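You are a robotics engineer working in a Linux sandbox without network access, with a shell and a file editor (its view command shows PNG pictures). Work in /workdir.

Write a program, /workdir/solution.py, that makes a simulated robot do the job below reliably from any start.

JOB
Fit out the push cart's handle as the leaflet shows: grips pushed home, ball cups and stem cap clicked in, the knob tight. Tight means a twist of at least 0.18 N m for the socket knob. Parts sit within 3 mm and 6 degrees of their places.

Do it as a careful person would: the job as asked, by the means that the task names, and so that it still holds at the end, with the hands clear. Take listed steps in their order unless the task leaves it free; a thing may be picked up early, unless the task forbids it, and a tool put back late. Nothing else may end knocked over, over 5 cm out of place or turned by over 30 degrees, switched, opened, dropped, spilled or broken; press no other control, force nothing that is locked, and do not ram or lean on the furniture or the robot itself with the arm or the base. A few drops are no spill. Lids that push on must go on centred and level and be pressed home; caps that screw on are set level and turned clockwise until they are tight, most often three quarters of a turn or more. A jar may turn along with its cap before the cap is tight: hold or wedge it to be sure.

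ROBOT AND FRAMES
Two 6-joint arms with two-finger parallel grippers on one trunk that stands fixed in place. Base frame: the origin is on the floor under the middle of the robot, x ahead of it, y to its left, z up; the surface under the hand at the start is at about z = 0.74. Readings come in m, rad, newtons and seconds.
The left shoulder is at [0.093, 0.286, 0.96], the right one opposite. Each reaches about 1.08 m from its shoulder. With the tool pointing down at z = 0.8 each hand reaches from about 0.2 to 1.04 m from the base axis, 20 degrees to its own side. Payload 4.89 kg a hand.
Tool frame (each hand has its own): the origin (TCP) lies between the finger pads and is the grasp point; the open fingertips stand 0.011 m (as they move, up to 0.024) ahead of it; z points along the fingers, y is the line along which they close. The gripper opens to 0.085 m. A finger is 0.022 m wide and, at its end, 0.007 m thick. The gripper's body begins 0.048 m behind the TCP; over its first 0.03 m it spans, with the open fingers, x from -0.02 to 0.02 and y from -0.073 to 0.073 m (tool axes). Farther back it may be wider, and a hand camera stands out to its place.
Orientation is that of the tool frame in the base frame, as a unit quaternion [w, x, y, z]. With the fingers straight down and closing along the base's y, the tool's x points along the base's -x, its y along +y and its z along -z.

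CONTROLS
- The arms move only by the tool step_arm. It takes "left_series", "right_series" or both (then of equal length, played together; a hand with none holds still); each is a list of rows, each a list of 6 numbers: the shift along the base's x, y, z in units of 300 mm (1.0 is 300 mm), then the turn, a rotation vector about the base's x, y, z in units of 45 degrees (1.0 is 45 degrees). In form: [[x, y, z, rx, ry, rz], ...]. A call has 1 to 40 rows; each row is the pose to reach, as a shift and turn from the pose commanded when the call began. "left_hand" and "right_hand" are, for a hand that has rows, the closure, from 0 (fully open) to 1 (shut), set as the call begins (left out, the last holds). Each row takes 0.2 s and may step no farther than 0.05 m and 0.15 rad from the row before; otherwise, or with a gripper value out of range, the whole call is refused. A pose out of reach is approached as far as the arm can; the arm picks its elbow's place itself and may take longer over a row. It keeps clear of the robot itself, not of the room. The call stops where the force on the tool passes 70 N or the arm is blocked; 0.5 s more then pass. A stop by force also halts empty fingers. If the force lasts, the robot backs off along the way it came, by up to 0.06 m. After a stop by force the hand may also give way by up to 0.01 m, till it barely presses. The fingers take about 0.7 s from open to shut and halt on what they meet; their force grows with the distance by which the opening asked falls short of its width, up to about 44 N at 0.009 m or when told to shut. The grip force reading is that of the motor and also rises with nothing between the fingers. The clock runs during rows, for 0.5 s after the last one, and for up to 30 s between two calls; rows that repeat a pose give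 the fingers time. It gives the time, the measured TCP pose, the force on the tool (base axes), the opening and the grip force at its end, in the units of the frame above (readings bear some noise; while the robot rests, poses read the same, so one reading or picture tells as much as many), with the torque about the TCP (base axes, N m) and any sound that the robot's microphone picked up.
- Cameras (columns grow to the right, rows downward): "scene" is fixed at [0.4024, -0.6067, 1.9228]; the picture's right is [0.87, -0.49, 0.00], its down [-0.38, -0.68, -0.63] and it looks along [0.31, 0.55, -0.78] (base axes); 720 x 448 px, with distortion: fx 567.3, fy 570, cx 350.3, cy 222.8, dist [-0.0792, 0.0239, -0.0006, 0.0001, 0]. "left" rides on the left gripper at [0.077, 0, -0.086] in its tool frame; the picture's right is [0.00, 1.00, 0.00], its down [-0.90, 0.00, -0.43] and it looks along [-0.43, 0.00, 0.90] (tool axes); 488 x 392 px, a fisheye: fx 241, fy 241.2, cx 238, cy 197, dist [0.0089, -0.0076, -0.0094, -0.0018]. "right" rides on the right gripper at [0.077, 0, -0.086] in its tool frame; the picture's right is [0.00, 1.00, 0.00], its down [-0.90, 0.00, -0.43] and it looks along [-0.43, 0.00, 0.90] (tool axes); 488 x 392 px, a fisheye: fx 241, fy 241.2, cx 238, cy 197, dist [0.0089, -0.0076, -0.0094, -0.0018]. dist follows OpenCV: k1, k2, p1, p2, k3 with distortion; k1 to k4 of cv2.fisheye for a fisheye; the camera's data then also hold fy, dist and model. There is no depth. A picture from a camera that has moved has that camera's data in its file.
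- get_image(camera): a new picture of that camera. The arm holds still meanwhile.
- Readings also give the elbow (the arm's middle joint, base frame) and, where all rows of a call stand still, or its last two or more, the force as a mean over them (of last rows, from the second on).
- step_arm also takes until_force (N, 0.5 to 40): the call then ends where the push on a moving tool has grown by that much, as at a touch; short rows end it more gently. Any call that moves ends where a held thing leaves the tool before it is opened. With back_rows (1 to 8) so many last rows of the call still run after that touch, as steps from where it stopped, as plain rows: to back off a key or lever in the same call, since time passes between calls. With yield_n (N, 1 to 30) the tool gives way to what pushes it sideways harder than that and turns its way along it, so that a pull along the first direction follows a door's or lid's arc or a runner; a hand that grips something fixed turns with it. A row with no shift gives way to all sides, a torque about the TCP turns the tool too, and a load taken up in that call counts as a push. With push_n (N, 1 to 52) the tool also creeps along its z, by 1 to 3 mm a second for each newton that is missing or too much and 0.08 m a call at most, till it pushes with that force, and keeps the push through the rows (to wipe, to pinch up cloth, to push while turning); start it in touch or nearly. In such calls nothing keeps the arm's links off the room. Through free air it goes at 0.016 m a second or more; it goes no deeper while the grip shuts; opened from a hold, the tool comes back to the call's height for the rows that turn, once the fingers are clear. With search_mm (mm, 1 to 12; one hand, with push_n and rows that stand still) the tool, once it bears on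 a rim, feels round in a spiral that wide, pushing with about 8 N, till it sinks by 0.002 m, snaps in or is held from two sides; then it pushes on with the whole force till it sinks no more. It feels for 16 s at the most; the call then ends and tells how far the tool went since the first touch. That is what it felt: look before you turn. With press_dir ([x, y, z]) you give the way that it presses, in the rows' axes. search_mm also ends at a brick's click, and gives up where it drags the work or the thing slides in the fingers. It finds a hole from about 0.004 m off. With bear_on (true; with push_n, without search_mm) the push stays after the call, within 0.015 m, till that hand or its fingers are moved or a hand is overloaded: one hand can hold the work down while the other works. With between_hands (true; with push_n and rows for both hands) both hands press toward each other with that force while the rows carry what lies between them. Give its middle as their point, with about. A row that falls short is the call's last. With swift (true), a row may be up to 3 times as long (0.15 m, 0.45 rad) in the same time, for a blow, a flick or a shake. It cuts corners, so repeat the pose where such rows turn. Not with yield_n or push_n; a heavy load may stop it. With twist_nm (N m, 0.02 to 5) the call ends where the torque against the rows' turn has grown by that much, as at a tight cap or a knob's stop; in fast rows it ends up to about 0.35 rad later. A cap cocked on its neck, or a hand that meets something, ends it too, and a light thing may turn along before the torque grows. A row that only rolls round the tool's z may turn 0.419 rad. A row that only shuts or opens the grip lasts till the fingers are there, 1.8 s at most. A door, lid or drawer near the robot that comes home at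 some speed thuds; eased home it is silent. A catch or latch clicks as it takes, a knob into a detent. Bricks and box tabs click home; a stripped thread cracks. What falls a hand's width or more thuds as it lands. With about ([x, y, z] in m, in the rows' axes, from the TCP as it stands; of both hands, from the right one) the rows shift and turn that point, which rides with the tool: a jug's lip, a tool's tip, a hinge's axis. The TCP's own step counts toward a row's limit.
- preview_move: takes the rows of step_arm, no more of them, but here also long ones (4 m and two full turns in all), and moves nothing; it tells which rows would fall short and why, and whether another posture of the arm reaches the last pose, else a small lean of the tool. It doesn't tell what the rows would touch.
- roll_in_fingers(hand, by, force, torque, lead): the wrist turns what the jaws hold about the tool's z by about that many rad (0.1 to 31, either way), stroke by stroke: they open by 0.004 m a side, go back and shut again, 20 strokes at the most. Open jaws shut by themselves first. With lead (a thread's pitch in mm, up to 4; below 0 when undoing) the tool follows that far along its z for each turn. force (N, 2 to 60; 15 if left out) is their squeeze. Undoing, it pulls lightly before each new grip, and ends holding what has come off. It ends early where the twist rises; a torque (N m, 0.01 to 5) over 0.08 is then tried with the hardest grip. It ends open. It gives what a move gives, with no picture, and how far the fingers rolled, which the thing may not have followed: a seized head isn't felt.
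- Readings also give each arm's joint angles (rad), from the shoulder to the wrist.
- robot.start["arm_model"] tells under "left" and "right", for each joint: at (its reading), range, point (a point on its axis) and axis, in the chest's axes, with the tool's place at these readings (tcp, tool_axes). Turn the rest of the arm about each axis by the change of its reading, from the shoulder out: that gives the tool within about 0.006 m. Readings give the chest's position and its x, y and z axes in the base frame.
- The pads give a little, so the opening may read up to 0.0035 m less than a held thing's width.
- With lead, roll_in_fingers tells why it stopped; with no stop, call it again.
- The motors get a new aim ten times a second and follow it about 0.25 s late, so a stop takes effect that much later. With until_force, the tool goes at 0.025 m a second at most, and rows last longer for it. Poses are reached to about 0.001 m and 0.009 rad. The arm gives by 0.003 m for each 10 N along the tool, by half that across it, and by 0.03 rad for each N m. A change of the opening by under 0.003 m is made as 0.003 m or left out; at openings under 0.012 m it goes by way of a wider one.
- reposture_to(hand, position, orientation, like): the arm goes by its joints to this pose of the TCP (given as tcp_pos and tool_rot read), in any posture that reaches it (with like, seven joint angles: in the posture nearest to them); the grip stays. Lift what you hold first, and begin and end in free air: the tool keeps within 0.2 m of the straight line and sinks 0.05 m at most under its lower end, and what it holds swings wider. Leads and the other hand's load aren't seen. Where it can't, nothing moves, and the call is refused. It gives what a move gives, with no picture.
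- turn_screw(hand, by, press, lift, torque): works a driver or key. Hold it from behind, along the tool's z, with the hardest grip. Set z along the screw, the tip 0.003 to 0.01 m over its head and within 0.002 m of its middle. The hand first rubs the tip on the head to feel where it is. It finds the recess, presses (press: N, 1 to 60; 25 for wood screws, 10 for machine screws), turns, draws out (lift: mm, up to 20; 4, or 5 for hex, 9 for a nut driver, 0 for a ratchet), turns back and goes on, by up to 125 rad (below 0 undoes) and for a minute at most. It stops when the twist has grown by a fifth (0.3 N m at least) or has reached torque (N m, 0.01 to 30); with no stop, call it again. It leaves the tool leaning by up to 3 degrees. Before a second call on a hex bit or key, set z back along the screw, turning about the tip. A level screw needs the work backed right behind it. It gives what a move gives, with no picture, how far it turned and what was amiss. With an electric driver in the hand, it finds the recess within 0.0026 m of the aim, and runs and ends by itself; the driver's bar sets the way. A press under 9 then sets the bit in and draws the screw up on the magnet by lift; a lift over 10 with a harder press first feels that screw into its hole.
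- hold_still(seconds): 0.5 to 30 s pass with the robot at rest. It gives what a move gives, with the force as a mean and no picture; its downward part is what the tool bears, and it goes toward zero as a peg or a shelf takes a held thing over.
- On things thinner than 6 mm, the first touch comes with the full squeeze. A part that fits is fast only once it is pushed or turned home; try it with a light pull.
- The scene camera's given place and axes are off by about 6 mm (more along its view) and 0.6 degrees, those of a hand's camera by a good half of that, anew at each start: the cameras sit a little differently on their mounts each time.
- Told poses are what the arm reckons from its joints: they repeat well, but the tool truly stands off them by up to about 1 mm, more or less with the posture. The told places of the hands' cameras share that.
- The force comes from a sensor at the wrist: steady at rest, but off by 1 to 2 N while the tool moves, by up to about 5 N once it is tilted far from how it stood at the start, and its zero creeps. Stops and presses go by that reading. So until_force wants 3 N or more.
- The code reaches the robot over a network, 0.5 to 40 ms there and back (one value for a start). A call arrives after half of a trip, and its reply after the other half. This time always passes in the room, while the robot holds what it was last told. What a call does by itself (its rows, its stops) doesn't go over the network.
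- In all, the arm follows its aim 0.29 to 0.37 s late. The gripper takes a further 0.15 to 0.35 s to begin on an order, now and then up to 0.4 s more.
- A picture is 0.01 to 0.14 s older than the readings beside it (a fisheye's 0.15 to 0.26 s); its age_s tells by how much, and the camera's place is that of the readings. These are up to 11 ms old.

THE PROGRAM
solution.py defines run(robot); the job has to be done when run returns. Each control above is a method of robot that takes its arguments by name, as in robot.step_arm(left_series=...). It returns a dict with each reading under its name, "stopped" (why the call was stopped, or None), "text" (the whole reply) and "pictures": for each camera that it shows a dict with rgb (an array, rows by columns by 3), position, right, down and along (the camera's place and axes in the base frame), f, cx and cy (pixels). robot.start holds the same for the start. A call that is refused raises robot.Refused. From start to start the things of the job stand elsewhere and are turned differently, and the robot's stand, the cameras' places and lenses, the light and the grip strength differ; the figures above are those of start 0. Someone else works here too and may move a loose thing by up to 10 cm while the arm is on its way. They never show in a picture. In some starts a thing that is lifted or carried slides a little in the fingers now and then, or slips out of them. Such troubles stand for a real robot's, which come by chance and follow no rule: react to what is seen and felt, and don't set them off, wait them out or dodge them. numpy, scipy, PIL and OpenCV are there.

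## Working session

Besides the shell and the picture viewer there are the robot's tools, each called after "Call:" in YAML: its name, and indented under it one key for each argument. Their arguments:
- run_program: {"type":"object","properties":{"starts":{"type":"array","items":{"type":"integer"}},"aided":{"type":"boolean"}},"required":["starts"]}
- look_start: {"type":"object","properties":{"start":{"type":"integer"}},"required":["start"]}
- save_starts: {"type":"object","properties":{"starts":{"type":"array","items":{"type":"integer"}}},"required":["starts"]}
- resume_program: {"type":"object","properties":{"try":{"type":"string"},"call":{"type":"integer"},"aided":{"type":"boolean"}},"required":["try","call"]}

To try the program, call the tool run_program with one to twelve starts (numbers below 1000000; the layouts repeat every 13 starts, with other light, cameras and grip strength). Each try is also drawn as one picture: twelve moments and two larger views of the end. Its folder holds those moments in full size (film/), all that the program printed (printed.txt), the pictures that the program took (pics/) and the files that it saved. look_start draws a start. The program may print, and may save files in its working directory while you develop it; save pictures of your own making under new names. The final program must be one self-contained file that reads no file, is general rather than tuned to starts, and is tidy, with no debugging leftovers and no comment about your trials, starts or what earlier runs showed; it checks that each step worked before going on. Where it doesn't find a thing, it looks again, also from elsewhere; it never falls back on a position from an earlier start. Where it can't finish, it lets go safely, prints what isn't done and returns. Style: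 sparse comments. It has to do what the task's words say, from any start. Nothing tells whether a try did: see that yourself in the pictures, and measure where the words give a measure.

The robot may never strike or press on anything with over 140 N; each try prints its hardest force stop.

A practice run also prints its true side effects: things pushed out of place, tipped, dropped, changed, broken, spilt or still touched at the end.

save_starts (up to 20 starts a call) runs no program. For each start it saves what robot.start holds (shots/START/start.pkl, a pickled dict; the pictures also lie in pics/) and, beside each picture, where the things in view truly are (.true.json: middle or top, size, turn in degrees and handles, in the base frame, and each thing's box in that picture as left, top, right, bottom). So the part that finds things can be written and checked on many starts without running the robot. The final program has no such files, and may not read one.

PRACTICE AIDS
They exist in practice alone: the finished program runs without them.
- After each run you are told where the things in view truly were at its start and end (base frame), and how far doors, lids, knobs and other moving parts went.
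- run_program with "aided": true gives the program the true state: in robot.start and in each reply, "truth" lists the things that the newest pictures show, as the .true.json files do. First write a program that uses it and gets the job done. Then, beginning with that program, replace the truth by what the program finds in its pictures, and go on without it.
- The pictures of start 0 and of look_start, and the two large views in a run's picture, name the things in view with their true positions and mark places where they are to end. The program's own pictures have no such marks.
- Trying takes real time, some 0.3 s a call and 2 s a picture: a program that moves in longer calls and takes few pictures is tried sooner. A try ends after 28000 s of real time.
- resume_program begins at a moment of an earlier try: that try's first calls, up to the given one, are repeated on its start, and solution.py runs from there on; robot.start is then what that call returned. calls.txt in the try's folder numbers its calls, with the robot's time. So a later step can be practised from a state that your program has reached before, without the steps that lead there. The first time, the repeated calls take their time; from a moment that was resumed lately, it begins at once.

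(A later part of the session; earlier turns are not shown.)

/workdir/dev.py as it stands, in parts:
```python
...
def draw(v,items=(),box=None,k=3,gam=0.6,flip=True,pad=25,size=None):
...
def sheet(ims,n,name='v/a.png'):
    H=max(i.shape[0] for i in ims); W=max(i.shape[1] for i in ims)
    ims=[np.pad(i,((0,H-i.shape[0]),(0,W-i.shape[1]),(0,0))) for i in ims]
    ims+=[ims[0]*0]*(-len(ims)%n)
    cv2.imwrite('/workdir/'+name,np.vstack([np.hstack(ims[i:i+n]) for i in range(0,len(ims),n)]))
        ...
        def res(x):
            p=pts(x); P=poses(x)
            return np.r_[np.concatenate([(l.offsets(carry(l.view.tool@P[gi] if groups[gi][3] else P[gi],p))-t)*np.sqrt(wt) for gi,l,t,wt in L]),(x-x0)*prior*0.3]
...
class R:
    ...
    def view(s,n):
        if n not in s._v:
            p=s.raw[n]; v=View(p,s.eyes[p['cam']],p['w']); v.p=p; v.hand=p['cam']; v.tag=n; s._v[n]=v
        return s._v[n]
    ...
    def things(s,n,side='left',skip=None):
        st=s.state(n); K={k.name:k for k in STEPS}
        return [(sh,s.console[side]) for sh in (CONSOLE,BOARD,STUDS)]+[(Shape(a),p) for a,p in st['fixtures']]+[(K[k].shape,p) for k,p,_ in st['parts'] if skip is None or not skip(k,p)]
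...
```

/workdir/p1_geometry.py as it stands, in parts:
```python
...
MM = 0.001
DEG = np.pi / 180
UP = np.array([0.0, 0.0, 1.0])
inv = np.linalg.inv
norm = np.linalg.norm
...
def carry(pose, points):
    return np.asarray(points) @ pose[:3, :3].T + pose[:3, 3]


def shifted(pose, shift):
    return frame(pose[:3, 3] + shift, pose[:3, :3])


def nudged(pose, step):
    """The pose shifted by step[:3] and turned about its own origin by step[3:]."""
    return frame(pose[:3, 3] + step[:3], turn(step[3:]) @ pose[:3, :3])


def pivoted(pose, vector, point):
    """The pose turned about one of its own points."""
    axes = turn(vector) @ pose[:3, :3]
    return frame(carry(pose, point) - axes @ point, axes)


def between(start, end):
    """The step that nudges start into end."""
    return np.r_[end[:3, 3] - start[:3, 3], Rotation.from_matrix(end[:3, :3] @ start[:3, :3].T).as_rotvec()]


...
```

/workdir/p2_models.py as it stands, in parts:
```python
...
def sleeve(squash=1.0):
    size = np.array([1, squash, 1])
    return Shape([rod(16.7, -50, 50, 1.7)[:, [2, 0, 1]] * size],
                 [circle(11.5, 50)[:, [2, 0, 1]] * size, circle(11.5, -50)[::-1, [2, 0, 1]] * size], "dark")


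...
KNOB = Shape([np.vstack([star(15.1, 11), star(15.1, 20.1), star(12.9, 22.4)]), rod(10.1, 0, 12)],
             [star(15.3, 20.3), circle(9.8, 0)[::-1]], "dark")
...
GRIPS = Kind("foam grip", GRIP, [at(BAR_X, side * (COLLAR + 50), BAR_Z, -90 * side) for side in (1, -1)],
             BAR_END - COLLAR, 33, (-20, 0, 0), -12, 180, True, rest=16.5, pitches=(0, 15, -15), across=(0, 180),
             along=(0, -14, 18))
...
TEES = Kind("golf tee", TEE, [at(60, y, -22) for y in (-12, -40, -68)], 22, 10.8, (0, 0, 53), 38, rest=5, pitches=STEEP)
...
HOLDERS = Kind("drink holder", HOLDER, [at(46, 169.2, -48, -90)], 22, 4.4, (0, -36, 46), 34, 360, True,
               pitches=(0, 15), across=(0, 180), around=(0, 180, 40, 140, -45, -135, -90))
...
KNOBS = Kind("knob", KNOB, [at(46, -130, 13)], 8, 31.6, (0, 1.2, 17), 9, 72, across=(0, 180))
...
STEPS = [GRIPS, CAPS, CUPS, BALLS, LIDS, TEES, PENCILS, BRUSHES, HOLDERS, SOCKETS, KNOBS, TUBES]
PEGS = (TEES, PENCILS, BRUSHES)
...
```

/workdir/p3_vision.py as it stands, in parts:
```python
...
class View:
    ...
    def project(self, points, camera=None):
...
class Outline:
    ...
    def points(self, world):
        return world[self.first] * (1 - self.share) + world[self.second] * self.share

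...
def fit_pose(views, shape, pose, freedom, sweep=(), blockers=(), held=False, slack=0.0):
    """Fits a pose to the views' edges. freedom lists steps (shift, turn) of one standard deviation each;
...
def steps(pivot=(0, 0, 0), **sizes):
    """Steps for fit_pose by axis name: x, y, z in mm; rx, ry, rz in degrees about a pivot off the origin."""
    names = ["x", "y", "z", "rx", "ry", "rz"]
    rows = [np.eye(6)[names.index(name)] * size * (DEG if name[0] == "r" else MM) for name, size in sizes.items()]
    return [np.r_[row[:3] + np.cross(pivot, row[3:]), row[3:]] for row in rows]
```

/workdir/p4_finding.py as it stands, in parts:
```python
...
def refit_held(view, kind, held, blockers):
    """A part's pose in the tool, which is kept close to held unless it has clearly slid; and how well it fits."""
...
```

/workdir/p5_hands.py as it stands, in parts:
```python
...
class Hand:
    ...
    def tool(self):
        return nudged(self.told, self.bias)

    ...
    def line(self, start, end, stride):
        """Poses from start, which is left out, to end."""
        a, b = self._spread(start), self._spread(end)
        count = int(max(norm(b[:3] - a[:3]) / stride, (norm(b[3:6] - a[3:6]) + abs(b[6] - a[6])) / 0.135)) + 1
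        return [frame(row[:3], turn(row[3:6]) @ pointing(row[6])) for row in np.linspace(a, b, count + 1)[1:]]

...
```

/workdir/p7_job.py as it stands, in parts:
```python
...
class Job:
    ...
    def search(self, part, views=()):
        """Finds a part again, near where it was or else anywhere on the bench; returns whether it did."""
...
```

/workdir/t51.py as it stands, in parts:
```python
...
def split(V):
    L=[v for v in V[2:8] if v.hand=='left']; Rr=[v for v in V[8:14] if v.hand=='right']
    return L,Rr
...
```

View /workdir/v/a.png

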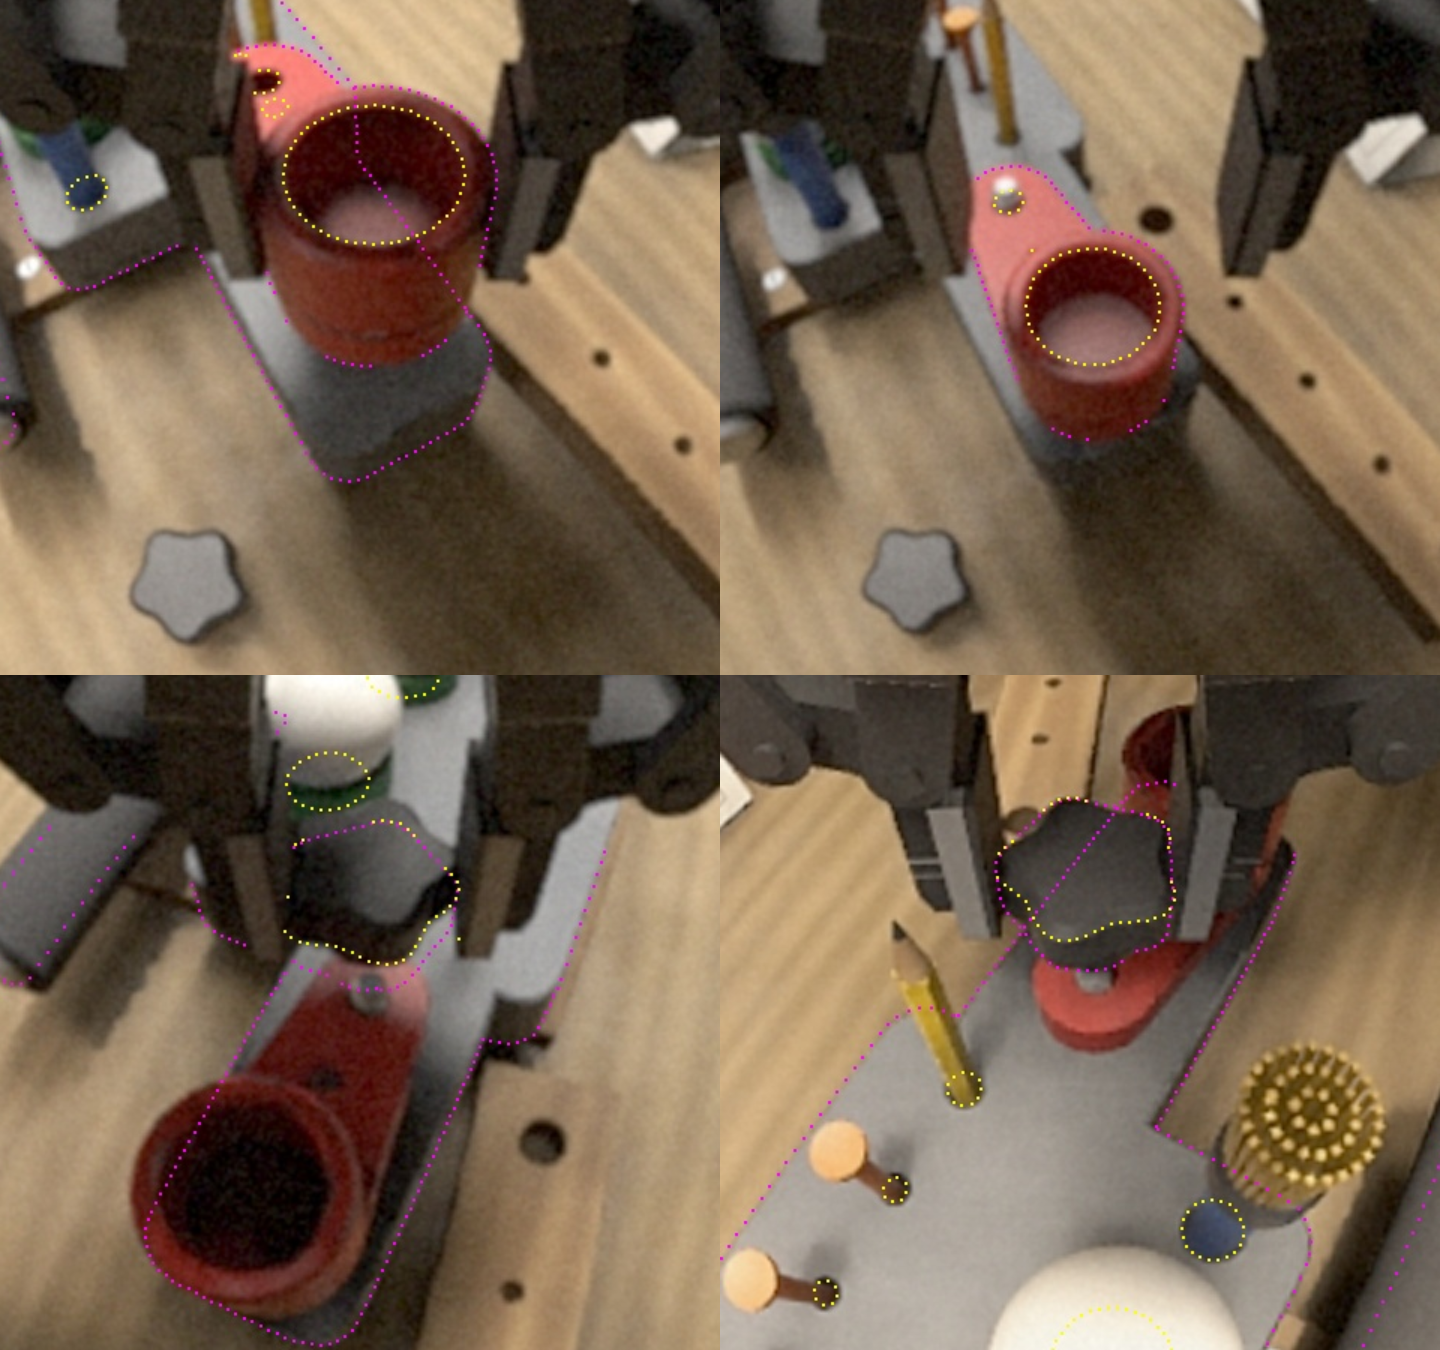

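```bash
cd /workdir; sed -n 60,80p dev.py; cat > t60.py <<'E'
__name__='x'
exec(open('dev.py').read())
def log(*a): pass
r=R('021_38'); n=[t for t in r.notes if t['what']=='aim' and t['n']==316][0]
v=r.view(316); held=n['held']; th=r.things(316,'right') if hasattr(r,'things') else []
print(held)
pivot=held[:3,:3]@KNOBS.hold*MM
out=[]
for dx in (-8,-4,0,4,8):
  for dz in (-6,-3,0,3,6):
    for ry in (-20,-10,0,10,20):
        st=nudged(held,np.array([dx,dz,ry])@np.array(steps(pivot,x=1,z=1,ry=1)))
        p,s=fit_pose([v],KNOB,st,steps(pivot,x=1,z=1,ry=1.5,y=.5,rx=.2,rz=1),(2,2,3),[],held=True)
        out.append((s,p))
out.sort(key=lambda e:-e[0]); ims=[draw(v,[],box=(170,110,330,270),k=4),draw(v,[(KNOB,v.tool@held)],box=(170,110,330,270),k=4)]
seen=[]
for s,p in out:
    d=np.r_[(carry(p,np.array(KNOBS.hold)*MM)-carry(held,np.array(KNOBS.hold)*MM))*1e3,between(held,p)[3:]/DEG]
    if all(norm(d-e)>3 for e in seen) and len(seen)<4:
        seen.append(d); print(round(s,2),d.round(1)); ims.append(draw(v,[(KNOB,v.tool@p)],box=(170,110,330,270),k=4))
sheet(ims,3)
E
timeout 500 python3 t60.py
```

```text
            p=s.raw[n]; v=View(p,s.eyes[p['cam']],p['w']); v.p=p; v.hand=p['cam']; v.tag=n; s._v[n]=v
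        return s._v[n]
    def survey(s): return [s.view(n) for n in s.raw if n<=23]
    def state(s,n): return [t for t in s.states if t['n']<=max(n,s.states[0]['n'])][-1]
    def things(s,n,side='left',skip=None):
        st=s.state(n); K={k.name:k for k in STEPS}
        return [(sh,s.console[side]) for sh in (CONSOLE,BOARD,STUDS)]+[(Shape(a),p) for a,p in st['fixtures']]+[(K[k].shape,p) for k,p,_ in st['parts'] if skip is None or not skip(k,p)]
    def truth(s,n,name): return [t for t in s.raw[n]['truth'] or [] if name in t['name']]
[[ 1.     -0.0022  0.0024  0.0003]
 [-0.0022 -1.      0.0049  0.001 ]
 [ 0.0023 -0.0049 -1.      0.0324]
 [ 0.      0.      0.      1.    ]]
0.79 [-4.4  0.4 -1.9 -0.  -0.  -0.2]
0.72 [-6.3  0.3  0.8  0.  -2.1  0. ]
0.7 [-6.2  0.4  0.9  0.  -5.7  0.3]
0.69 [-6.4 -0.1 -1.7 -0.  14.2  0.1]
```

View /workdir/v/a.png

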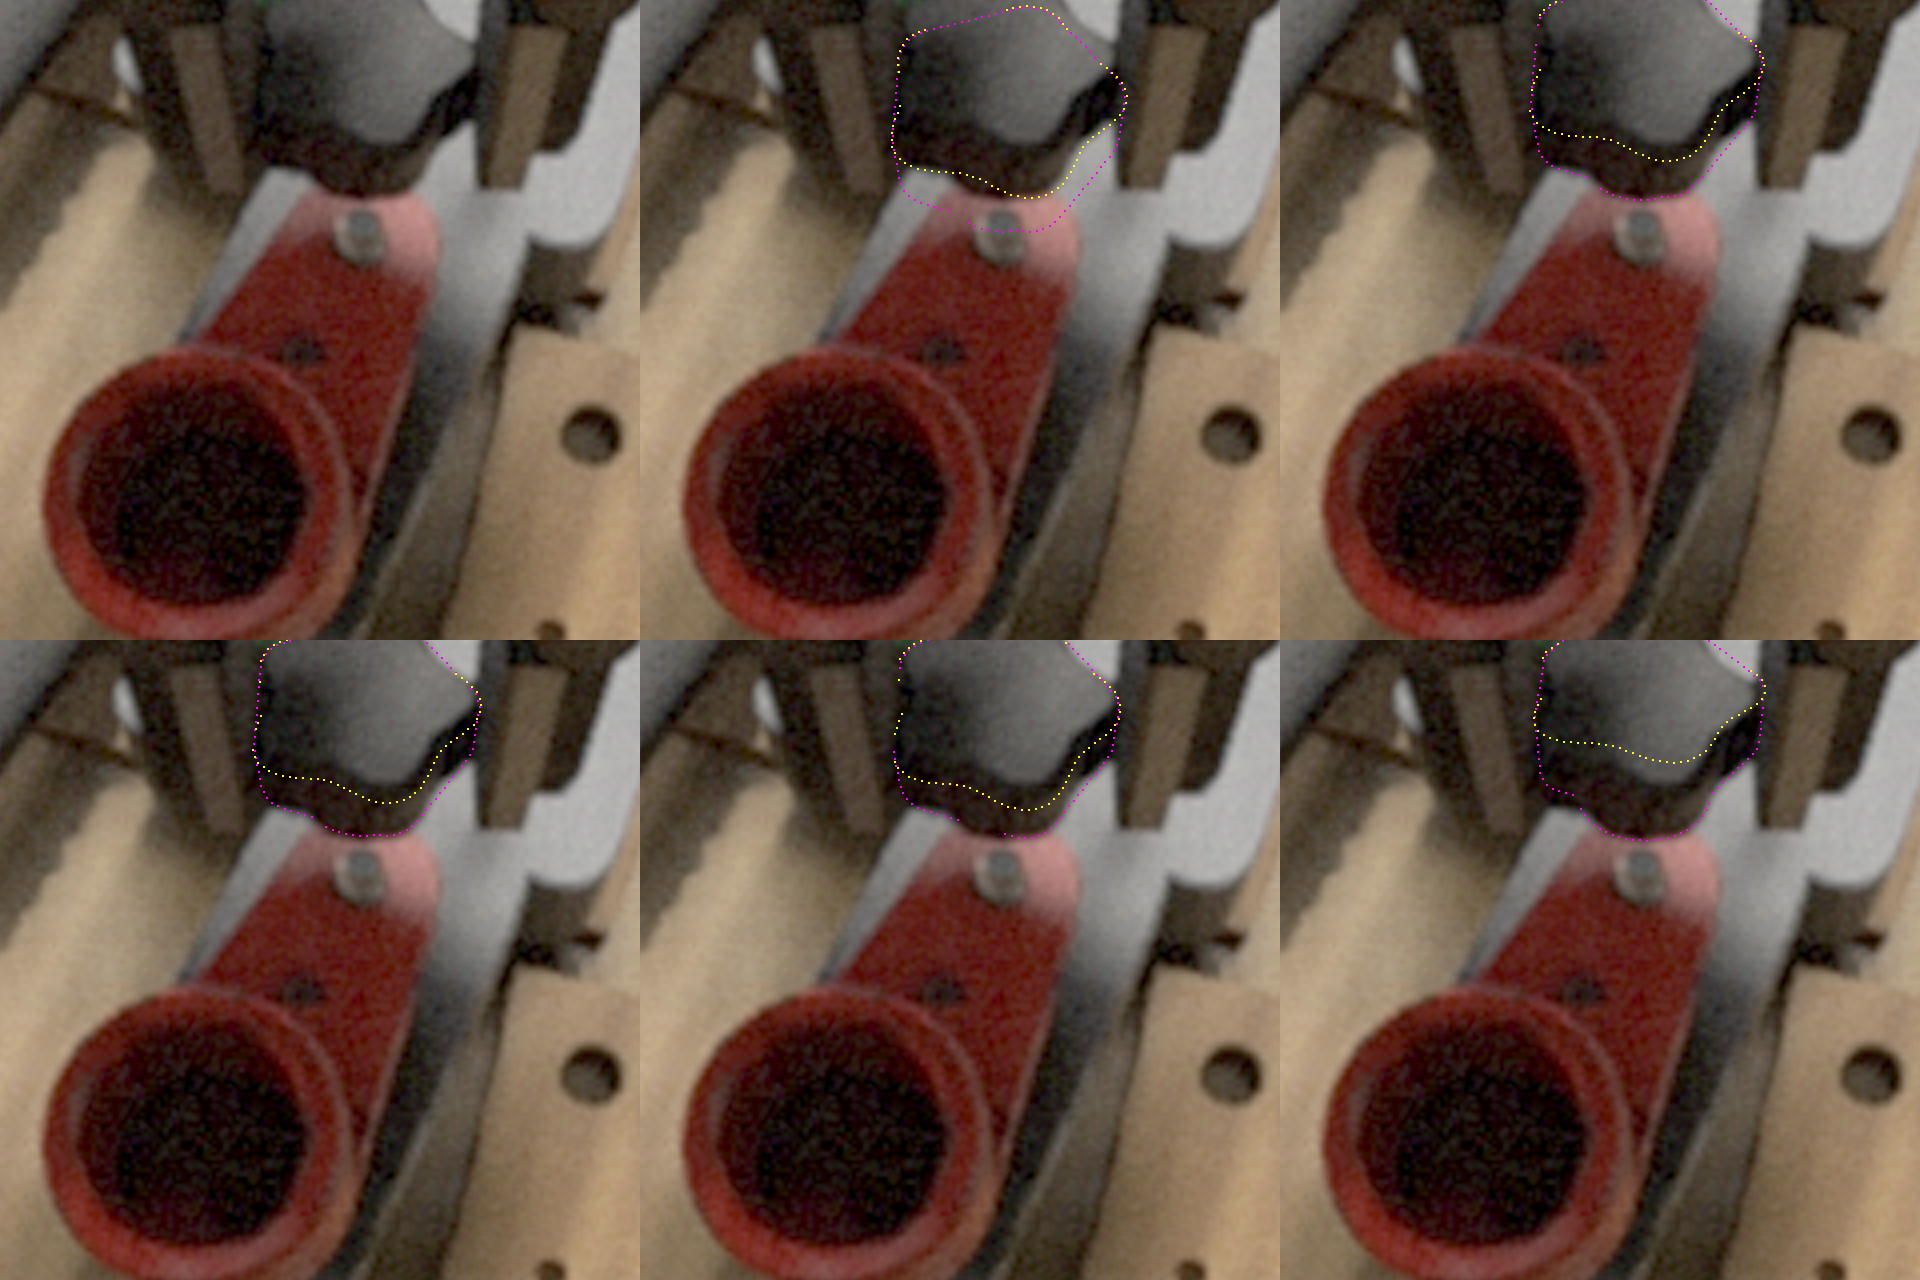

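```bash
cd /workdir; cat > t61.py <<'E'
__name__='x'
exec(open('dev.py').read())
def log(*a): pass
r=R('021_38'); n=[t for t in r.notes if t['what']=='aim' and t['n']==316][0]
v=r.view(316); held=n['held']; th=r.things(316,'right',lambda k,p:k=='knob')
pivot=held[:3,:3]@KNOBS.hold*MM
rest=dict(rx=.2,rz=.3)
for b in ([],th):
  for sweep,sz in (((3,),dict(y=.5,x=.25,z=.12,ry=.1)),((15,2),dict(z=1,y=.5,x=.2,ry=.1)),((11,11,9),dict(x=1,z=1,ry=1.5,y=.5)),((11,11,2),dict(x=1,z=1,y=.5,ry=.5)),((11,2),dict(x=1,y=.5,z=.5,ry=.5))):
    p,s=fit_pose([v],KNOB,held,steps(pivot,**sz,**rest),sweep,b,held=True)
    print(len(b),sweep,round(s,2),np.r_[(carry(p,np.array(KNOBS.hold)*MM)-carry(held,np.array(KNOBS.hold)*MM))*1e3,between(held,p)[3:]/DEG].round(1))
E
timeout 500 python3 t61.py; ls t*.py | tr '\n' ' '; grep -l refit_held t*.py; cat runs/*/log.txt | grep -B1 "TRUE slide" | grep -v '^--' | paste - - | python3 -c "
import sys,re,numpy as np
for l in sys.stdin:
    m=re.search(r'held \[(.*?)\] (\S+).*slide \[(.*?)\] tilt (\d+) pitch (\d+)',l)
    if not m: continue
    h=np.array(m[1].split(),float); t=np.array(m[3].replace(',',' ').split(),float)
    if abs(t).max()>2.5 or abs(h[:3]).max()>2.5: print(h.round(1),m[2],t,m[4],m[5])
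" | tail -70
```

```text
0 (3,) 0.53 [ 0.1  0.9  0.  -0.  -0.   0. ]
0 (15, 2) 0.44 [ -0.    0.9 -12.4  -0.    0.   -0. ]
0 (11, 11, 9) 0.6 [-5.8  0.1 -1.4  0.   7.5  0. ]
0 (11, 11, 2) 0.8 [-4.6  0.4 -1.6 -0.  -0.  -0. ]
0 (11, 2) 0.75 [-5.6  0.4 -0.2 -0.  -0.1  0. ]
26 (3,) 0.53 [ 0.1  0.9  0.  -0.  -0.   0. ]
26 (15, 2) 0.44 [ -0.    0.9 -12.4  -0.    0.   -0. ]
26 (11, 11, 9) 0.6 [-5.8  0.1 -1.4  0.   7.5  0. ]
26 (11, 11, 2) 0.8 [-4.6  0.4 -1.6 -0.  -0.  -0. ]
26 (11, 2) 0.75 [-5.6  0.4 -0.2 -0.  -0.1  0. ]
t1.py t10.py t11.py t12.py t13.py t14.py t15.py t16.py t17.py t18.py t2.py t20.py t21.py t22.py t23.py t24.py t3.py t30.py t31.py t32.py t33.py t34.py t35.py t36.py t37.py t38.py t39.py t4.py t40.py t41.py t42.py t43.py t44.py t45.py t46.py t47.py t48.py t49.py t5.py t50.py t51.py t52.py t53.py t54.py t55.py t56.py t57.py t6.py t60.py t61.py t7.py t8.py t9.py top.py [ 0.1  0.2  0.  -6.2 -0.7 -0. ] 0.9 [ 4.  1. -1.] 1 16
[ 0.1  0.1  0.  -2.8 -0.1  0. ] 0.86 [ 3.  1. -1.] 2 15
[ 0.1  0.  -0.  -2.8  0.7 -0. ] 0.88 [ 4.  1. -1.] 1 16
[ 0.3 -0.  -0.  -0.3  4.2  0. ] 0.91 [ 4.  0. -1.] 3 15
[ 0.5 -1.1 -0.1  1.   7.7  0. ] 0.81 [ 4. -0. -1.] 3 16
[ 0.5 -0.  -0.1  1.   7.1 -0. ] 0.87 [ 4.  1. -1.] 3 16
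[ 0.4  0.  -0.1 -0.1  4.9 -0. ] 0.87 [ 4.  1. -1.] 2 17
[ 0.2  0.  -0.   0.4  2.9  0. ] 0.87 [ 3.  1. -1.] 2 17
[ 0.1 -0.  -0.   0.5  1.5 -0. ] 0.87 [ 3.  0. -1.] 2 17
[ 0.2 -0.1 -0.   1.1  1.9 -0. ] 0.85 [ 3.  1. -1.] 2 17
[ 0.5 -0.9 -0.1 -2.9  7.2 -0. ] 0.83 [ 4. -1. -1.] 2 16
[ 0.4  0.1 -0.1 -2.6  5.3 -0. ] 0.9 [ 4.  0. -1.] 2 17
[ 0.2  0.  -0.  -0.7  3.   0. ] 0.85 [ 3.  0. -1.] 2 17
[ 0.2  0.1 -0.  -2.2  2.8 -0. ] 0.85 [ 3.  1. -1.] 2 17
[ 0.2  0.  -0.  -0.2  1.9 -0. ] 0.86 [ 3.  0. -1.] 2 17
[ 0.   0.2  0.  -4.8 -0.1  0. ] 0.76 [ 3.  1. -0.] 3 16
[ 0.2 -1.7 -0.   3.9  2.5  0. ] 0.79 [ 5. -1. -1.] 8 17
[ 0.2 -0.  -0.   2.1  2.6 -0. ] 0.78 [ 5.  0. -2.] 8 17
[ 0.3  0.  -0.1  1.3  4.9  0. ] 0.79 [ 5.  0. -1.] 8 17
[ 0.3 -0.  -0.1  3.5  4.   0. ] 0.79 [ 5.  1. -1.] 8 17
[ 0.2  0.  -0.   1.8  2.9 -0. ] 0.8 [ 4.  1. -1.] 8 18
[ 0.2  0.1 -0.   0.2  2.5 -0. ] 0.81 [ 4.  1. -0.] 9 16
[ -0.3   0.3   3.1 -13.3  -7.1   0. ] 0.86 [2. 1. 4.] 2 30
[ 0.1 -1.8 -0.   2.4  1.1 -0. ] 0.47 [ 2. -3.  0.] 4 33
[-0.   0.1 -0.   2.5 -0.1 -0. ] 0.52 [ 3.  0. -1.] 0 15
[ 0.9  0.1  2.9  1.7  0.1 -0. ] 0.83 [ 3. -0. -0.] 0 15
[ 0.   0.1 -4.9 -0.  -0.  -0. ] 0.74 [ 1.  1. -6.] 0 1
[ -3.6   0.   -0.2  -2.1 -68.3   0.1] 0.85 [-0.  0. -2.] 5 1
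[ 2.2  0.2 -3.   0.   5.6 -0. ] 0.9 [ 2. -0. -2.] 1 15
[-0.7  0.4  2.7 -2.1 24.  -1. ] 0.92 [-2.  0.  2.] 1 0
[-0.2 -0.2 -0.  -0.   0.   0.6] 0.38 [-7.  1.  3.] 75 20
[-0.1 -0.2 -0.   0.  -0.4 -3.6] 0.84 [ 3. -1. -1.] 1 0
[ -3.9  -0.1  -0.5   0.  -59.3   0. ] 0.89 [-1. -2. -1.] 4 1
[  -3.5    0.    -2.4   -1.7 -102.1   -0.3] 0.79 [ 1. -1. -3.] 5 4
[ 2.400e+00 -1.000e-01  3.000e-01 -2.000e-01 -1.036e+02 -0.000e+00] 0.65 [11. -0.  7.] 0 43
[ 0.1  0.3  0.  -0.5  0.   0. ] 0.76 [7. 1. 7.] 2 44
[ 0.   0.1  0.   1.4 -0.1  0. ] 0.75 [-3.  1.  1.] 0 15
[ -4.6   0.4  -1.1  -1.8 -78.3  -0.7] 0.9 [-2. -0. -1.] 5 1
[ 4.200e+00  1.000e-01 -2.200e+00 -3.400e+00  1.068e+02  2.100e+00] 0.86 [ 2. -0. -2.] 6 0
[ 0.3 -0.2  0.  -0.3  0.   0.3] 0.69 [ 3. -1.  0.] 1 0
[ 0.3  0.1 -0.1  1.  -0.2  0.8] 0.75 [ 3. -1. -0.] 0 0
[-0.   0.2 -0.1  0.8  0.3 -0.8] 0.74 [ 3. -1. -0.] 0 1
[ 0.  -1.5  0.   7.4  0.9  0. ] 0.43 [-1. -1. -5.] 11 16
[ 0.1 -0.4 -0.   8.   1.5 -0. ] 0.52 [ 0.  0. -6.] 12 16
[-0.  -0.4  0.   7.5 -0.8  0. ] 0.62 [-0.  1. -6.] 12 16
[ 0.  -0.  -0.   8.4  0.9 -0. ] 0.63 [ 0.  1. -6.] 13 16
[ 0.2 -0.  -0.   9.2  2.5 -0. ] 0.83 [ 1.  0. -7.] 14 16
[ 0.1 -0.1 -0.   7.2  2.3  0. ] 0.77 [ 1.  0. -7.] 15 16
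[ 0.  -0.1  5.1 -0.8  1.3 -0. ] 0.64 [ 0. -2.  1.] 90 30
[-0.  -0.  -0.  -0.4 -0.  -0. ] 0.43 [ -5.  -2. -14.] 72 35
[0.  0.1 3.  3.3 0.1 0. ] 0.78 [-0.  1. -0.] 0 15
[ 2.   0.1 -5.3 -0.  35.2 -0. ] 0.85 [ 2. -1. -5.] 128 15
[-0.  1. -0. -0.  0. -0.] 0.45 [ 33.   2. -14.] 68 7
[ 0.3  0.4  6.4  2.   0.1 -3.9] 0.6 [ 1. -0.  6.] 3 1
[ 0.   0.1 -5.4  0.  -0.   0. ] 0.83 [ 1. -0. -5.] 0 0
[ 0.1 -1.7 -0.   4.8  2.1  0. ] 0.38 [ 9. -2.  8.] 6 16
[ 0.  -1.3  0.   4.7  0.8  0. ] 0.36 [  2.  -1. -15.] 11 16
[ 0.1  0.2  5.9 -0.5 -0.6 -1.7] 0.71 [1. 1. 5.] 0 0
[ 0.1  0.4  5.1  1.2  0.5 -0. ] 0.75 [ 3. -0.  3.] 1 15
[-0.   0.6  0.   1.  -0.  -0. ] 0.78 [-3. -1.  1.] 0 15
[ 0.   0.1 -3.6  0.   0.  -0. ] 0.9 [ 1.  1. -4.] 1 0
[ 0.4  0.2  0.   0.  -0.1 -4.4] 0.76 [3. 1. 0.] 3 0
[-0.1  0.  -0.   0.4 -0.3 -0.1] 0.74 [ 3. -0. -1.] 1 1
[ 0.1 -0.1 -4.4 -0.  -0.  -0. ] 0.82 [ 0.  1. -5.] 0 15
[-0.   0.2  4.  -1.1 -0.4  0.4] 0.68 [2. 1. 5.] 1 0
[-0.   0.2 -3.2 -0.   0.  -0. ] 0.86 [-0.  0. -3.] 1 0
[ 0.1  0.5  0.  -0.4  0.1 -0. ] 0.81 [-3.  0.  1.] 0 15
[ 0.1  0.1 -5.7 -0.1 -0.   0. ] 0.87 [ 0.  1. -6.] 1 0
[ -4.2   0.1  -0.9  -1.4 -76.9   0.1] 0.86 [-1. -0. -2.] 5 1
[ 0.  -0.  -3.4 -0.   0.  -0. ] 0.88 [-0. -0. -4.] 0 0
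```

```bash
cd /workdir; cat > t62.py <<'E'
# benchmark of refit_held under perturbed priors
__name__='x'
exec(open('dev.py').read())
def log(*a): pass
import collections
if len(sys.argv)>2: exec(open(sys.argv[2]).read())
K={k.name:k for k in STEPS}; g=np.random.default_rng(1); res=collections.defaultdict(list); t0=time.time()
for s in sys.argv[1].split(','):
    r=R('021_'+s); last=None
    for n in r.notes:
        if n['what']!='aim': continue
        kind=K[n['kind']]; v=r.view(n['n']); held=n['held']
        m=carry(n['tool']@held,kind.shape.middle)
        th=r.things(n['n'],n['side'],lambda k,p:k==kind.name and norm(p[:3,3]-n['pose'][:3,3])<.01)
        pivot=held[:3,:3]@kind.hold*MM
        ref,s0=fit_pose([v],sleeve(v.opening/(kind.width*MM)) if kind is GRIPS else kind.shape,held,steps(pivot,y=.5,x=.25,z=.12,ry=.1,rx=.2),(3,),th,held=True)
        if s0<.65: continue
        ref,s0=refit_held(v,kind,held,th)
        for mode in ('z','xz','xzr'):
            a=g.uniform(0,6.28); d=g.uniform(2,7); ry=g.choice([-1,1])*g.uniform(3,8)*(mode=='xzr')
            dx,dz=(0,d*np.sign(np.sin(a))) if mode=='z' else (d*np.cos(a),d*np.sin(a))
            if kind in PEGS and mode!='z': dx*=.5
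            st=nudged(ref,np.array([dx,dz,ry])@np.array(steps(pivot,x=1,z=1,ry=1)))
            p,s1=refit_held(v,kind,st,th)
            lead=np.array([50*MM,0,0]) if kind is GRIPS else np.array([48,0,26])*MM if kind is HOLDERS else np.zeros(3)
            e=(carry(p,lead)-carry(ref,lead))@inv(ref)[:3,:3].T*1e3
            err=norm(e[1:]) if kind is GRIPS else norm(e[:2])
            res[kind.name,mode].append((err,abs(e[0 if kind is GRIPS else 2]),between(ref,p)[4]/DEG,s1))
for k in STEPS:
    print(k.name.ljust(16),end='')
    for mode in ('z','xz','xzr'):
        a=np.array(res[k.name,mode]); print(f'{mode}: n{len(a)} >1.5:{(a[:,0]>1.5).sum():2d} >3:{(a[:,0]>3).sum():2d} dz>2.5:{(a[:,1]>2.5).sum():2d} rot>4:{(abs(a[:,2])>4).sum():2d}' if len(a) else '',end=' | ')
    print()
print(round(time.time()-t0))
E
timeout 570 python3 t62.py 35,36,37,38,39,40
```

```text
foam grip       z: n13 >1.5: 2 >3: 2 dz>2.5: 0 rot>4: 0 | xz: n13 >1.5: 6 >3: 0 dz>2.5: 0 rot>4: 0 | xzr: n13 >1.5: 3 >3: 0 dz>2.5: 1 rot>4: 1 | 
stem cap        z: n6 >1.5: 0 >3: 0 dz>2.5: 0 rot>4: 0 | xz: n6 >1.5: 0 >3: 0 dz>2.5: 0 rot>4: 2 | xzr: n6 >1.5: 1 >3: 1 dz>2.5: 1 rot>4: 2 | 
ball cup        z: n18 >1.5: 0 >3: 0 dz>2.5: 0 rot>4: 0 | xz: n18 >1.5: 0 >3: 0 dz>2.5: 0 rot>4: 0 | xzr: n18 >1.5: 0 >3: 0 dz>2.5: 0 rot>4: 0 | 
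golf ball       z: n15 >1.5: 0 >3: 0 dz>2.5: 0 rot>4: 0 | xz: n15 >1.5: 1 >3: 0 dz>2.5: 0 rot>4: 0 | xzr: n15 >1.5: 0 >3: 0 dz>2.5: 0 rot>4:12 | 
lid             z: n6 >1.5: 0 >3: 0 dz>2.5: 0 rot>4: 0 | xz: n6 >1.5: 0 >3: 0 dz>2.5: 0 rot>4: 0 | xzr: n6 >1.5: 0 >3: 0 dz>2.5: 0 rot>4: 0 | 
golf tee        z: n19 >1.5: 5 >3: 0 dz>2.5:10 rot>4: 0 | xz: n19 >1.5:15 >3: 5 dz>2.5: 6 rot>4: 0 | xzr: n19 >1.5:19 >3:16 dz>2.5:16 rot>4:16 | 
pencil          z: n6 >1.5: 0 >3: 0 dz>2.5: 3 rot>4: 0 | xz: n6 >1.5: 3 >3: 2 dz>2.5: 1 rot>4: 0 | xzr: n6 >1.5: 6 >3: 5 dz>2.5: 2 rot>4: 5 | 
brush           z: n5 >1.5: 2 >3: 0 dz>2.5: 4 rot>4: 0 | xz: n5 >1.5: 3 >3: 0 dz>2.5: 0 rot>4: 0 | xzr: n5 >1.5: 5 >3: 5 dz>2.5: 3 rot>4: 5 | 
drink holder    z: n4 >1.5: 0 >3: 0 dz>2.5: 0 rot>4: 0 | xz: n4 >1.5: 0 >3: 0 dz>2.5: 0 rot>4: 0 | xzr: n4 >1.5: 0 >3: 0 dz>2.5: 0 rot>4: 0 | 
umbrella socket z: n6 >1.5: 0 >3: 0 dz>2.5: 0 rot>4: 0 | xz: n6 >1.5: 1 >3: 0 dz>2.5: 0 rot>4: 0 | xzr: n6 >1.5: 1 >3: 0 dz>2.5: 0 rot>4: 0 | 
knob            z: n6 >1.5: 0 >3: 0 dz>2.5: 0 rot>4: 0 | xz: n6 >1.5: 2 >3: 0 dz>2.5: 1 rot>4: 0 | xzr: n6 >1.5: 3 >3: 3 dz>2.5: 1 rot>4: 3 | 
umbrella tube   z: n8 >1.5: 0 >3: 0 dz>2.5: 1 rot>4: 0 | xz: n8 >1.5: 2 >3: 0 dz>2.5: 0 rot>4: 0 | xzr: n8 >1.5: 0 >3: 0 dz>2.5: 0 rot>4: 0 | 
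80
```

```bash
cd /workdir; for r in $(ls runs | cut -c1-3 | sort -u); do n=$(ls -d runs/${r}_* | wc -l); dr=$(cat runs/${r}_*/log.txt 2>/dev/null | grep -c DROPPED); ok=$(cat runs/${r}_*/printed.txt | grep -c "fitted out"); gu=$(grep -l "GAVE UP" runs/${r}_*/log.txt 2>/dev/null | wc -l); echo "$r n=$n drops=$dr ok=$ok gaveup=$gu left=$(cat runs/${r}_*/log.txt 2>/dev/null | grep -c 'left the tool')"; done
```

```text
002 n=1 drops=0 ok=0 gaveup=0 left=0
003 n=1 drops=0 ok=0 gaveup=0 left=0
004 n=1 drops=0 ok=0 gaveup=0 left=0
005 n=1 drops=0 ok=0 gaveup=0 left=0
006 n=6 drops=0 ok=0 gaveup=0 left=0
007 n=4 drops=0 ok=0 gaveup=0 left=0
008 n=4 drops=0 ok=0 gaveup=0 left=0
009 n=6 drops=0 ok=0 gaveup=2 left=2
010 n=4 drops=0 ok=0 gaveup=0 left=0
011 n=3 drops=0 ok=0 gaveup=0 left=0
012 n=12 drops=0 ok=0 gaveup=6 left=2
013 n=6 drops=0 ok=4 gaveup=2 left=3
014 n=3 drops=21 ok=2 gaveup=3 left=0
015 n=3 drops=18 ok=2 gaveup=3 left=2
016 n=1 drops=0 ok=1 gaveup=0 left=0
017 n=1 drops=0 ok=1 gaveup=0 left=0
018 n=12 drops=60 ok=12 gaveup=10 left=3
019 n=6 drops=17 ok=6 gaveup=2 left=1
020 n=6 drops=0 ok=0 gaveup=0 left=0
021 n=12 drops=0 ok=12 gaveup=0 left=2
```

```bash
cd /workdir; cat > alt1.py <<'E'
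def refit_held(view, kind, held, blockers, felt=False):
    shape = sleeve(view.opening / (kind.width * MM)) if kind is GRIPS else kind.shape
    pivot = held[:3, :3] @ kind.hold * MM
    rest = {"rx": 0.5 if kind is TEES else 0.2, **({"rz": 0.3} if kind.period else {})}

    def fitted(start, sweep, **sizes):
        return fit_pose([view], shape, start, steps(pivot, **sizes, **rest), sweep, blockers, held=True)

    def settled(start):
        return fitted(start, (3,), y=0.5, x=0.25, z=0.12, ry=0.8 if kind is TEES else 0.1)

    def likeliest(fits):
        return max(fits, key=lambda fit: fit[1])

    best = settled(held)
    if kind in PEGS and felt:
        level = np.cross(view.tool[2, :3], [0, 1, 0])
        return likeliest(settled(nudged(held, np.r_[level * far * MM, 0, lean * DEG, 0])) for far in sorted(np.arange(-10,10.1,1.25),key=abs) for lean in (0,4,-4,8,-8,12,-12))
    if kind in PEGS:
        ways = [UP, -UP, -view.tool[2, :3]]
        rivals = [lambda: likeliest(settled(shifted(held, way * far * MM)) for way in ways for far in range(3, 16, 2))]
    else:
        rivals = [lambda: fitted(held, (15, 2), z=1, y=0.5, x=0.2, ry=0.1),
                  lambda: likeliest(fitted(pivoted(held, [0, lean * DEG, 0], np.array(kind.hold) * MM), (11, 11), x=1, z=1, ry=1.5, y=0.5) for lean in (0, 5, -5, 10, -10))]
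    for rival,margin in zip(rivals,(.14,MARG)):
        if best[1] < 0.78:
            slid = rival()
            best = slid if slid[1] > best[1] + margin else best
    return best
MARG=.1
E
python3 - <<'E'
s=open('/workdir/t62.py').read()
s=s.replace("""            lead=np""","""            if kind in PEGS and len(sys.argv)>2:
                up=v.tool[2,:3]; p=shifted(p,up*((ref[:3,3]-p[:3,3])@up+g.normal()*.0004)); p,s1=refit_held(v,kind,p,th,True)
            lead=np""")
open('/workdir/t62.py','w').write(s)
E
timeout 570 python3 t62.py 35,36,37,38,39,40 alt1.py
```

```text
foam grip       z: n13 >1.5: 1 >3: 1 dz>2.5: 0 rot>4: 0 | xz: n13 >1.5: 5 >3: 3 dz>2.5: 0 rot>4: 0 | xzr: n13 >1.5: 5 >3: 1 dz>2.5: 1 rot>4: 0 | 
stem cap        z: n6 >1.5: 0 >3: 0 dz>2.5: 0 rot>4: 0 | xz: n6 >1.5: 0 >3: 0 dz>2.5: 0 rot>4: 0 | xzr: n6 >1.5: 0 >3: 0 dz>2.5: 0 rot>4: 0 | 
ball cup        z: n18 >1.5: 0 >3: 0 dz>2.5: 0 rot>4: 0 | xz: n18 >1.5: 0 >3: 0 dz>2.5: 0 rot>4: 0 | xzr: n18 >1.5: 0 >3: 0 dz>2.5: 0 rot>4: 0 | 
golf ball       z: n15 >1.5: 0 >3: 0 dz>2.5: 0 rot>4: 0 | xz: n15 >1.5: 0 >3: 0 dz>2.5: 0 rot>4: 6 | xzr: n15 >1.5: 0 >3: 0 dz>2.5: 0 rot>4:11 | 
lid             z: n6 >1.5: 0 >3: 0 dz>2.5: 0 rot>4: 0 | xz: n6 >1.5: 0 >3: 0 dz>2.5: 0 rot>4: 0 | xzr: n6 >1.5: 0 >3: 0 dz>2.5: 0 rot>4: 0 | 
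golf tee        z: n19 >1.5:10 >3: 2 dz>2.5: 0 rot>4: 4 | xz: n19 >1.5:11 >3: 2 dz>2.5: 0 rot>4: 5 | xzr: n19 >1.5: 6 >3: 1 dz>2.5: 0 rot>4: 1 | 
pencil          z: n6 >1.5: 2 >3: 1 dz>2.5: 0 rot>4: 2 | xz: n6 >1.5: 5 >3: 1 dz>2.5: 0 rot>4: 3 | xzr: n6 >1.5: 4 >3: 2 dz>2.5: 0 rot>4: 3 | 
brush           z: n5 >1.5: 0 >3: 0 dz>2.5: 0 rot>4: 0 | xz: n5 >1.5: 2 >3: 1 dz>2.5: 0 rot>4: 0 | xzr: n5 >1.5: 4 >3: 2 dz>2.5: 0 rot>4: 1 | 
drink holder    z: n4 >1.5: 0 >3: 0 dz>2.5: 0 rot>4: 0 | xz: n4 >1.5: 0 >3: 0 dz>2.5: 0 rot>4: 0 | xzr: n4 >1.5: 0 >3: 0 dz>2.5: 0 rot>4: 0 | 
umbrella socket z: n6 >1.5: 0 >3: 0 dz>2.5: 0 rot>4: 0 | xz: n6 >1.5: 0 >3: 0 dz>2.5: 0 rot>4: 0 | xzr: n6 >1.5: 0 >3: 0 dz>2.5: 0 rot>4: 0 | 
knob            z: n6 >1.5: 1 >3: 0 dz>2.5: 0 rot>4: 0 | xz: n6 >1.5: 1 >3: 0 dz>2.5: 0 rot>4: 0 | xzr: n6 >1.5: 2 >3: 0 dz>2.5: 0 rot>4: 1 | 
umbrella tube   z: n8 >1.5: 0 >3: 0 dz>2.5: 0 rot>4: 0 | xz: n8 >1.5: 1 >3: 0 dz>2.5: 0 rot>4: 0 | xzr: n8 >1.5: 0 >3: 0 dz>2.5: 0 rot>4: 0 | 
358
```

```bash
cd /workdir; cat > t63.py <<'E'
__name__='x'
exec(open('dev.py').read())
K={k.name:k for k in STEPS}; ims=[]
for s in sys.argv[1].split(','):
    r=R('021_'+s)
    for n in r.notes:
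        if n['what']=='aim' and K[n['kind']] in PEGS:
            v=r.view(n['n']); k=K[n['kind']]
            c=v.project(carry(v.tool@n['held'],k.shape.middle)); box=(int(c[0]-30),int(np.clip(c[1]-80,0,232)),int(c[0]+30),int(np.clip(c[1]-80,0,232))+160)
            im=draw(v,[],box=box,k=3)
            ends=v.project(carry(v.tool@n['held'],np.outer([0,k.shape.points[:,2].max()],UP)))
            for e in ends:
                q=((np.array([box[2],box[3]])-e-.5)*3).astype(int); cv2.line(im,(0,q[1]),(25,q[1]),(255,0,255),1)
            ims.append(im)
sheet(ims,10)
E
python3 t63.py 35,36,37,38,39,40
```

```text
(no output)
```

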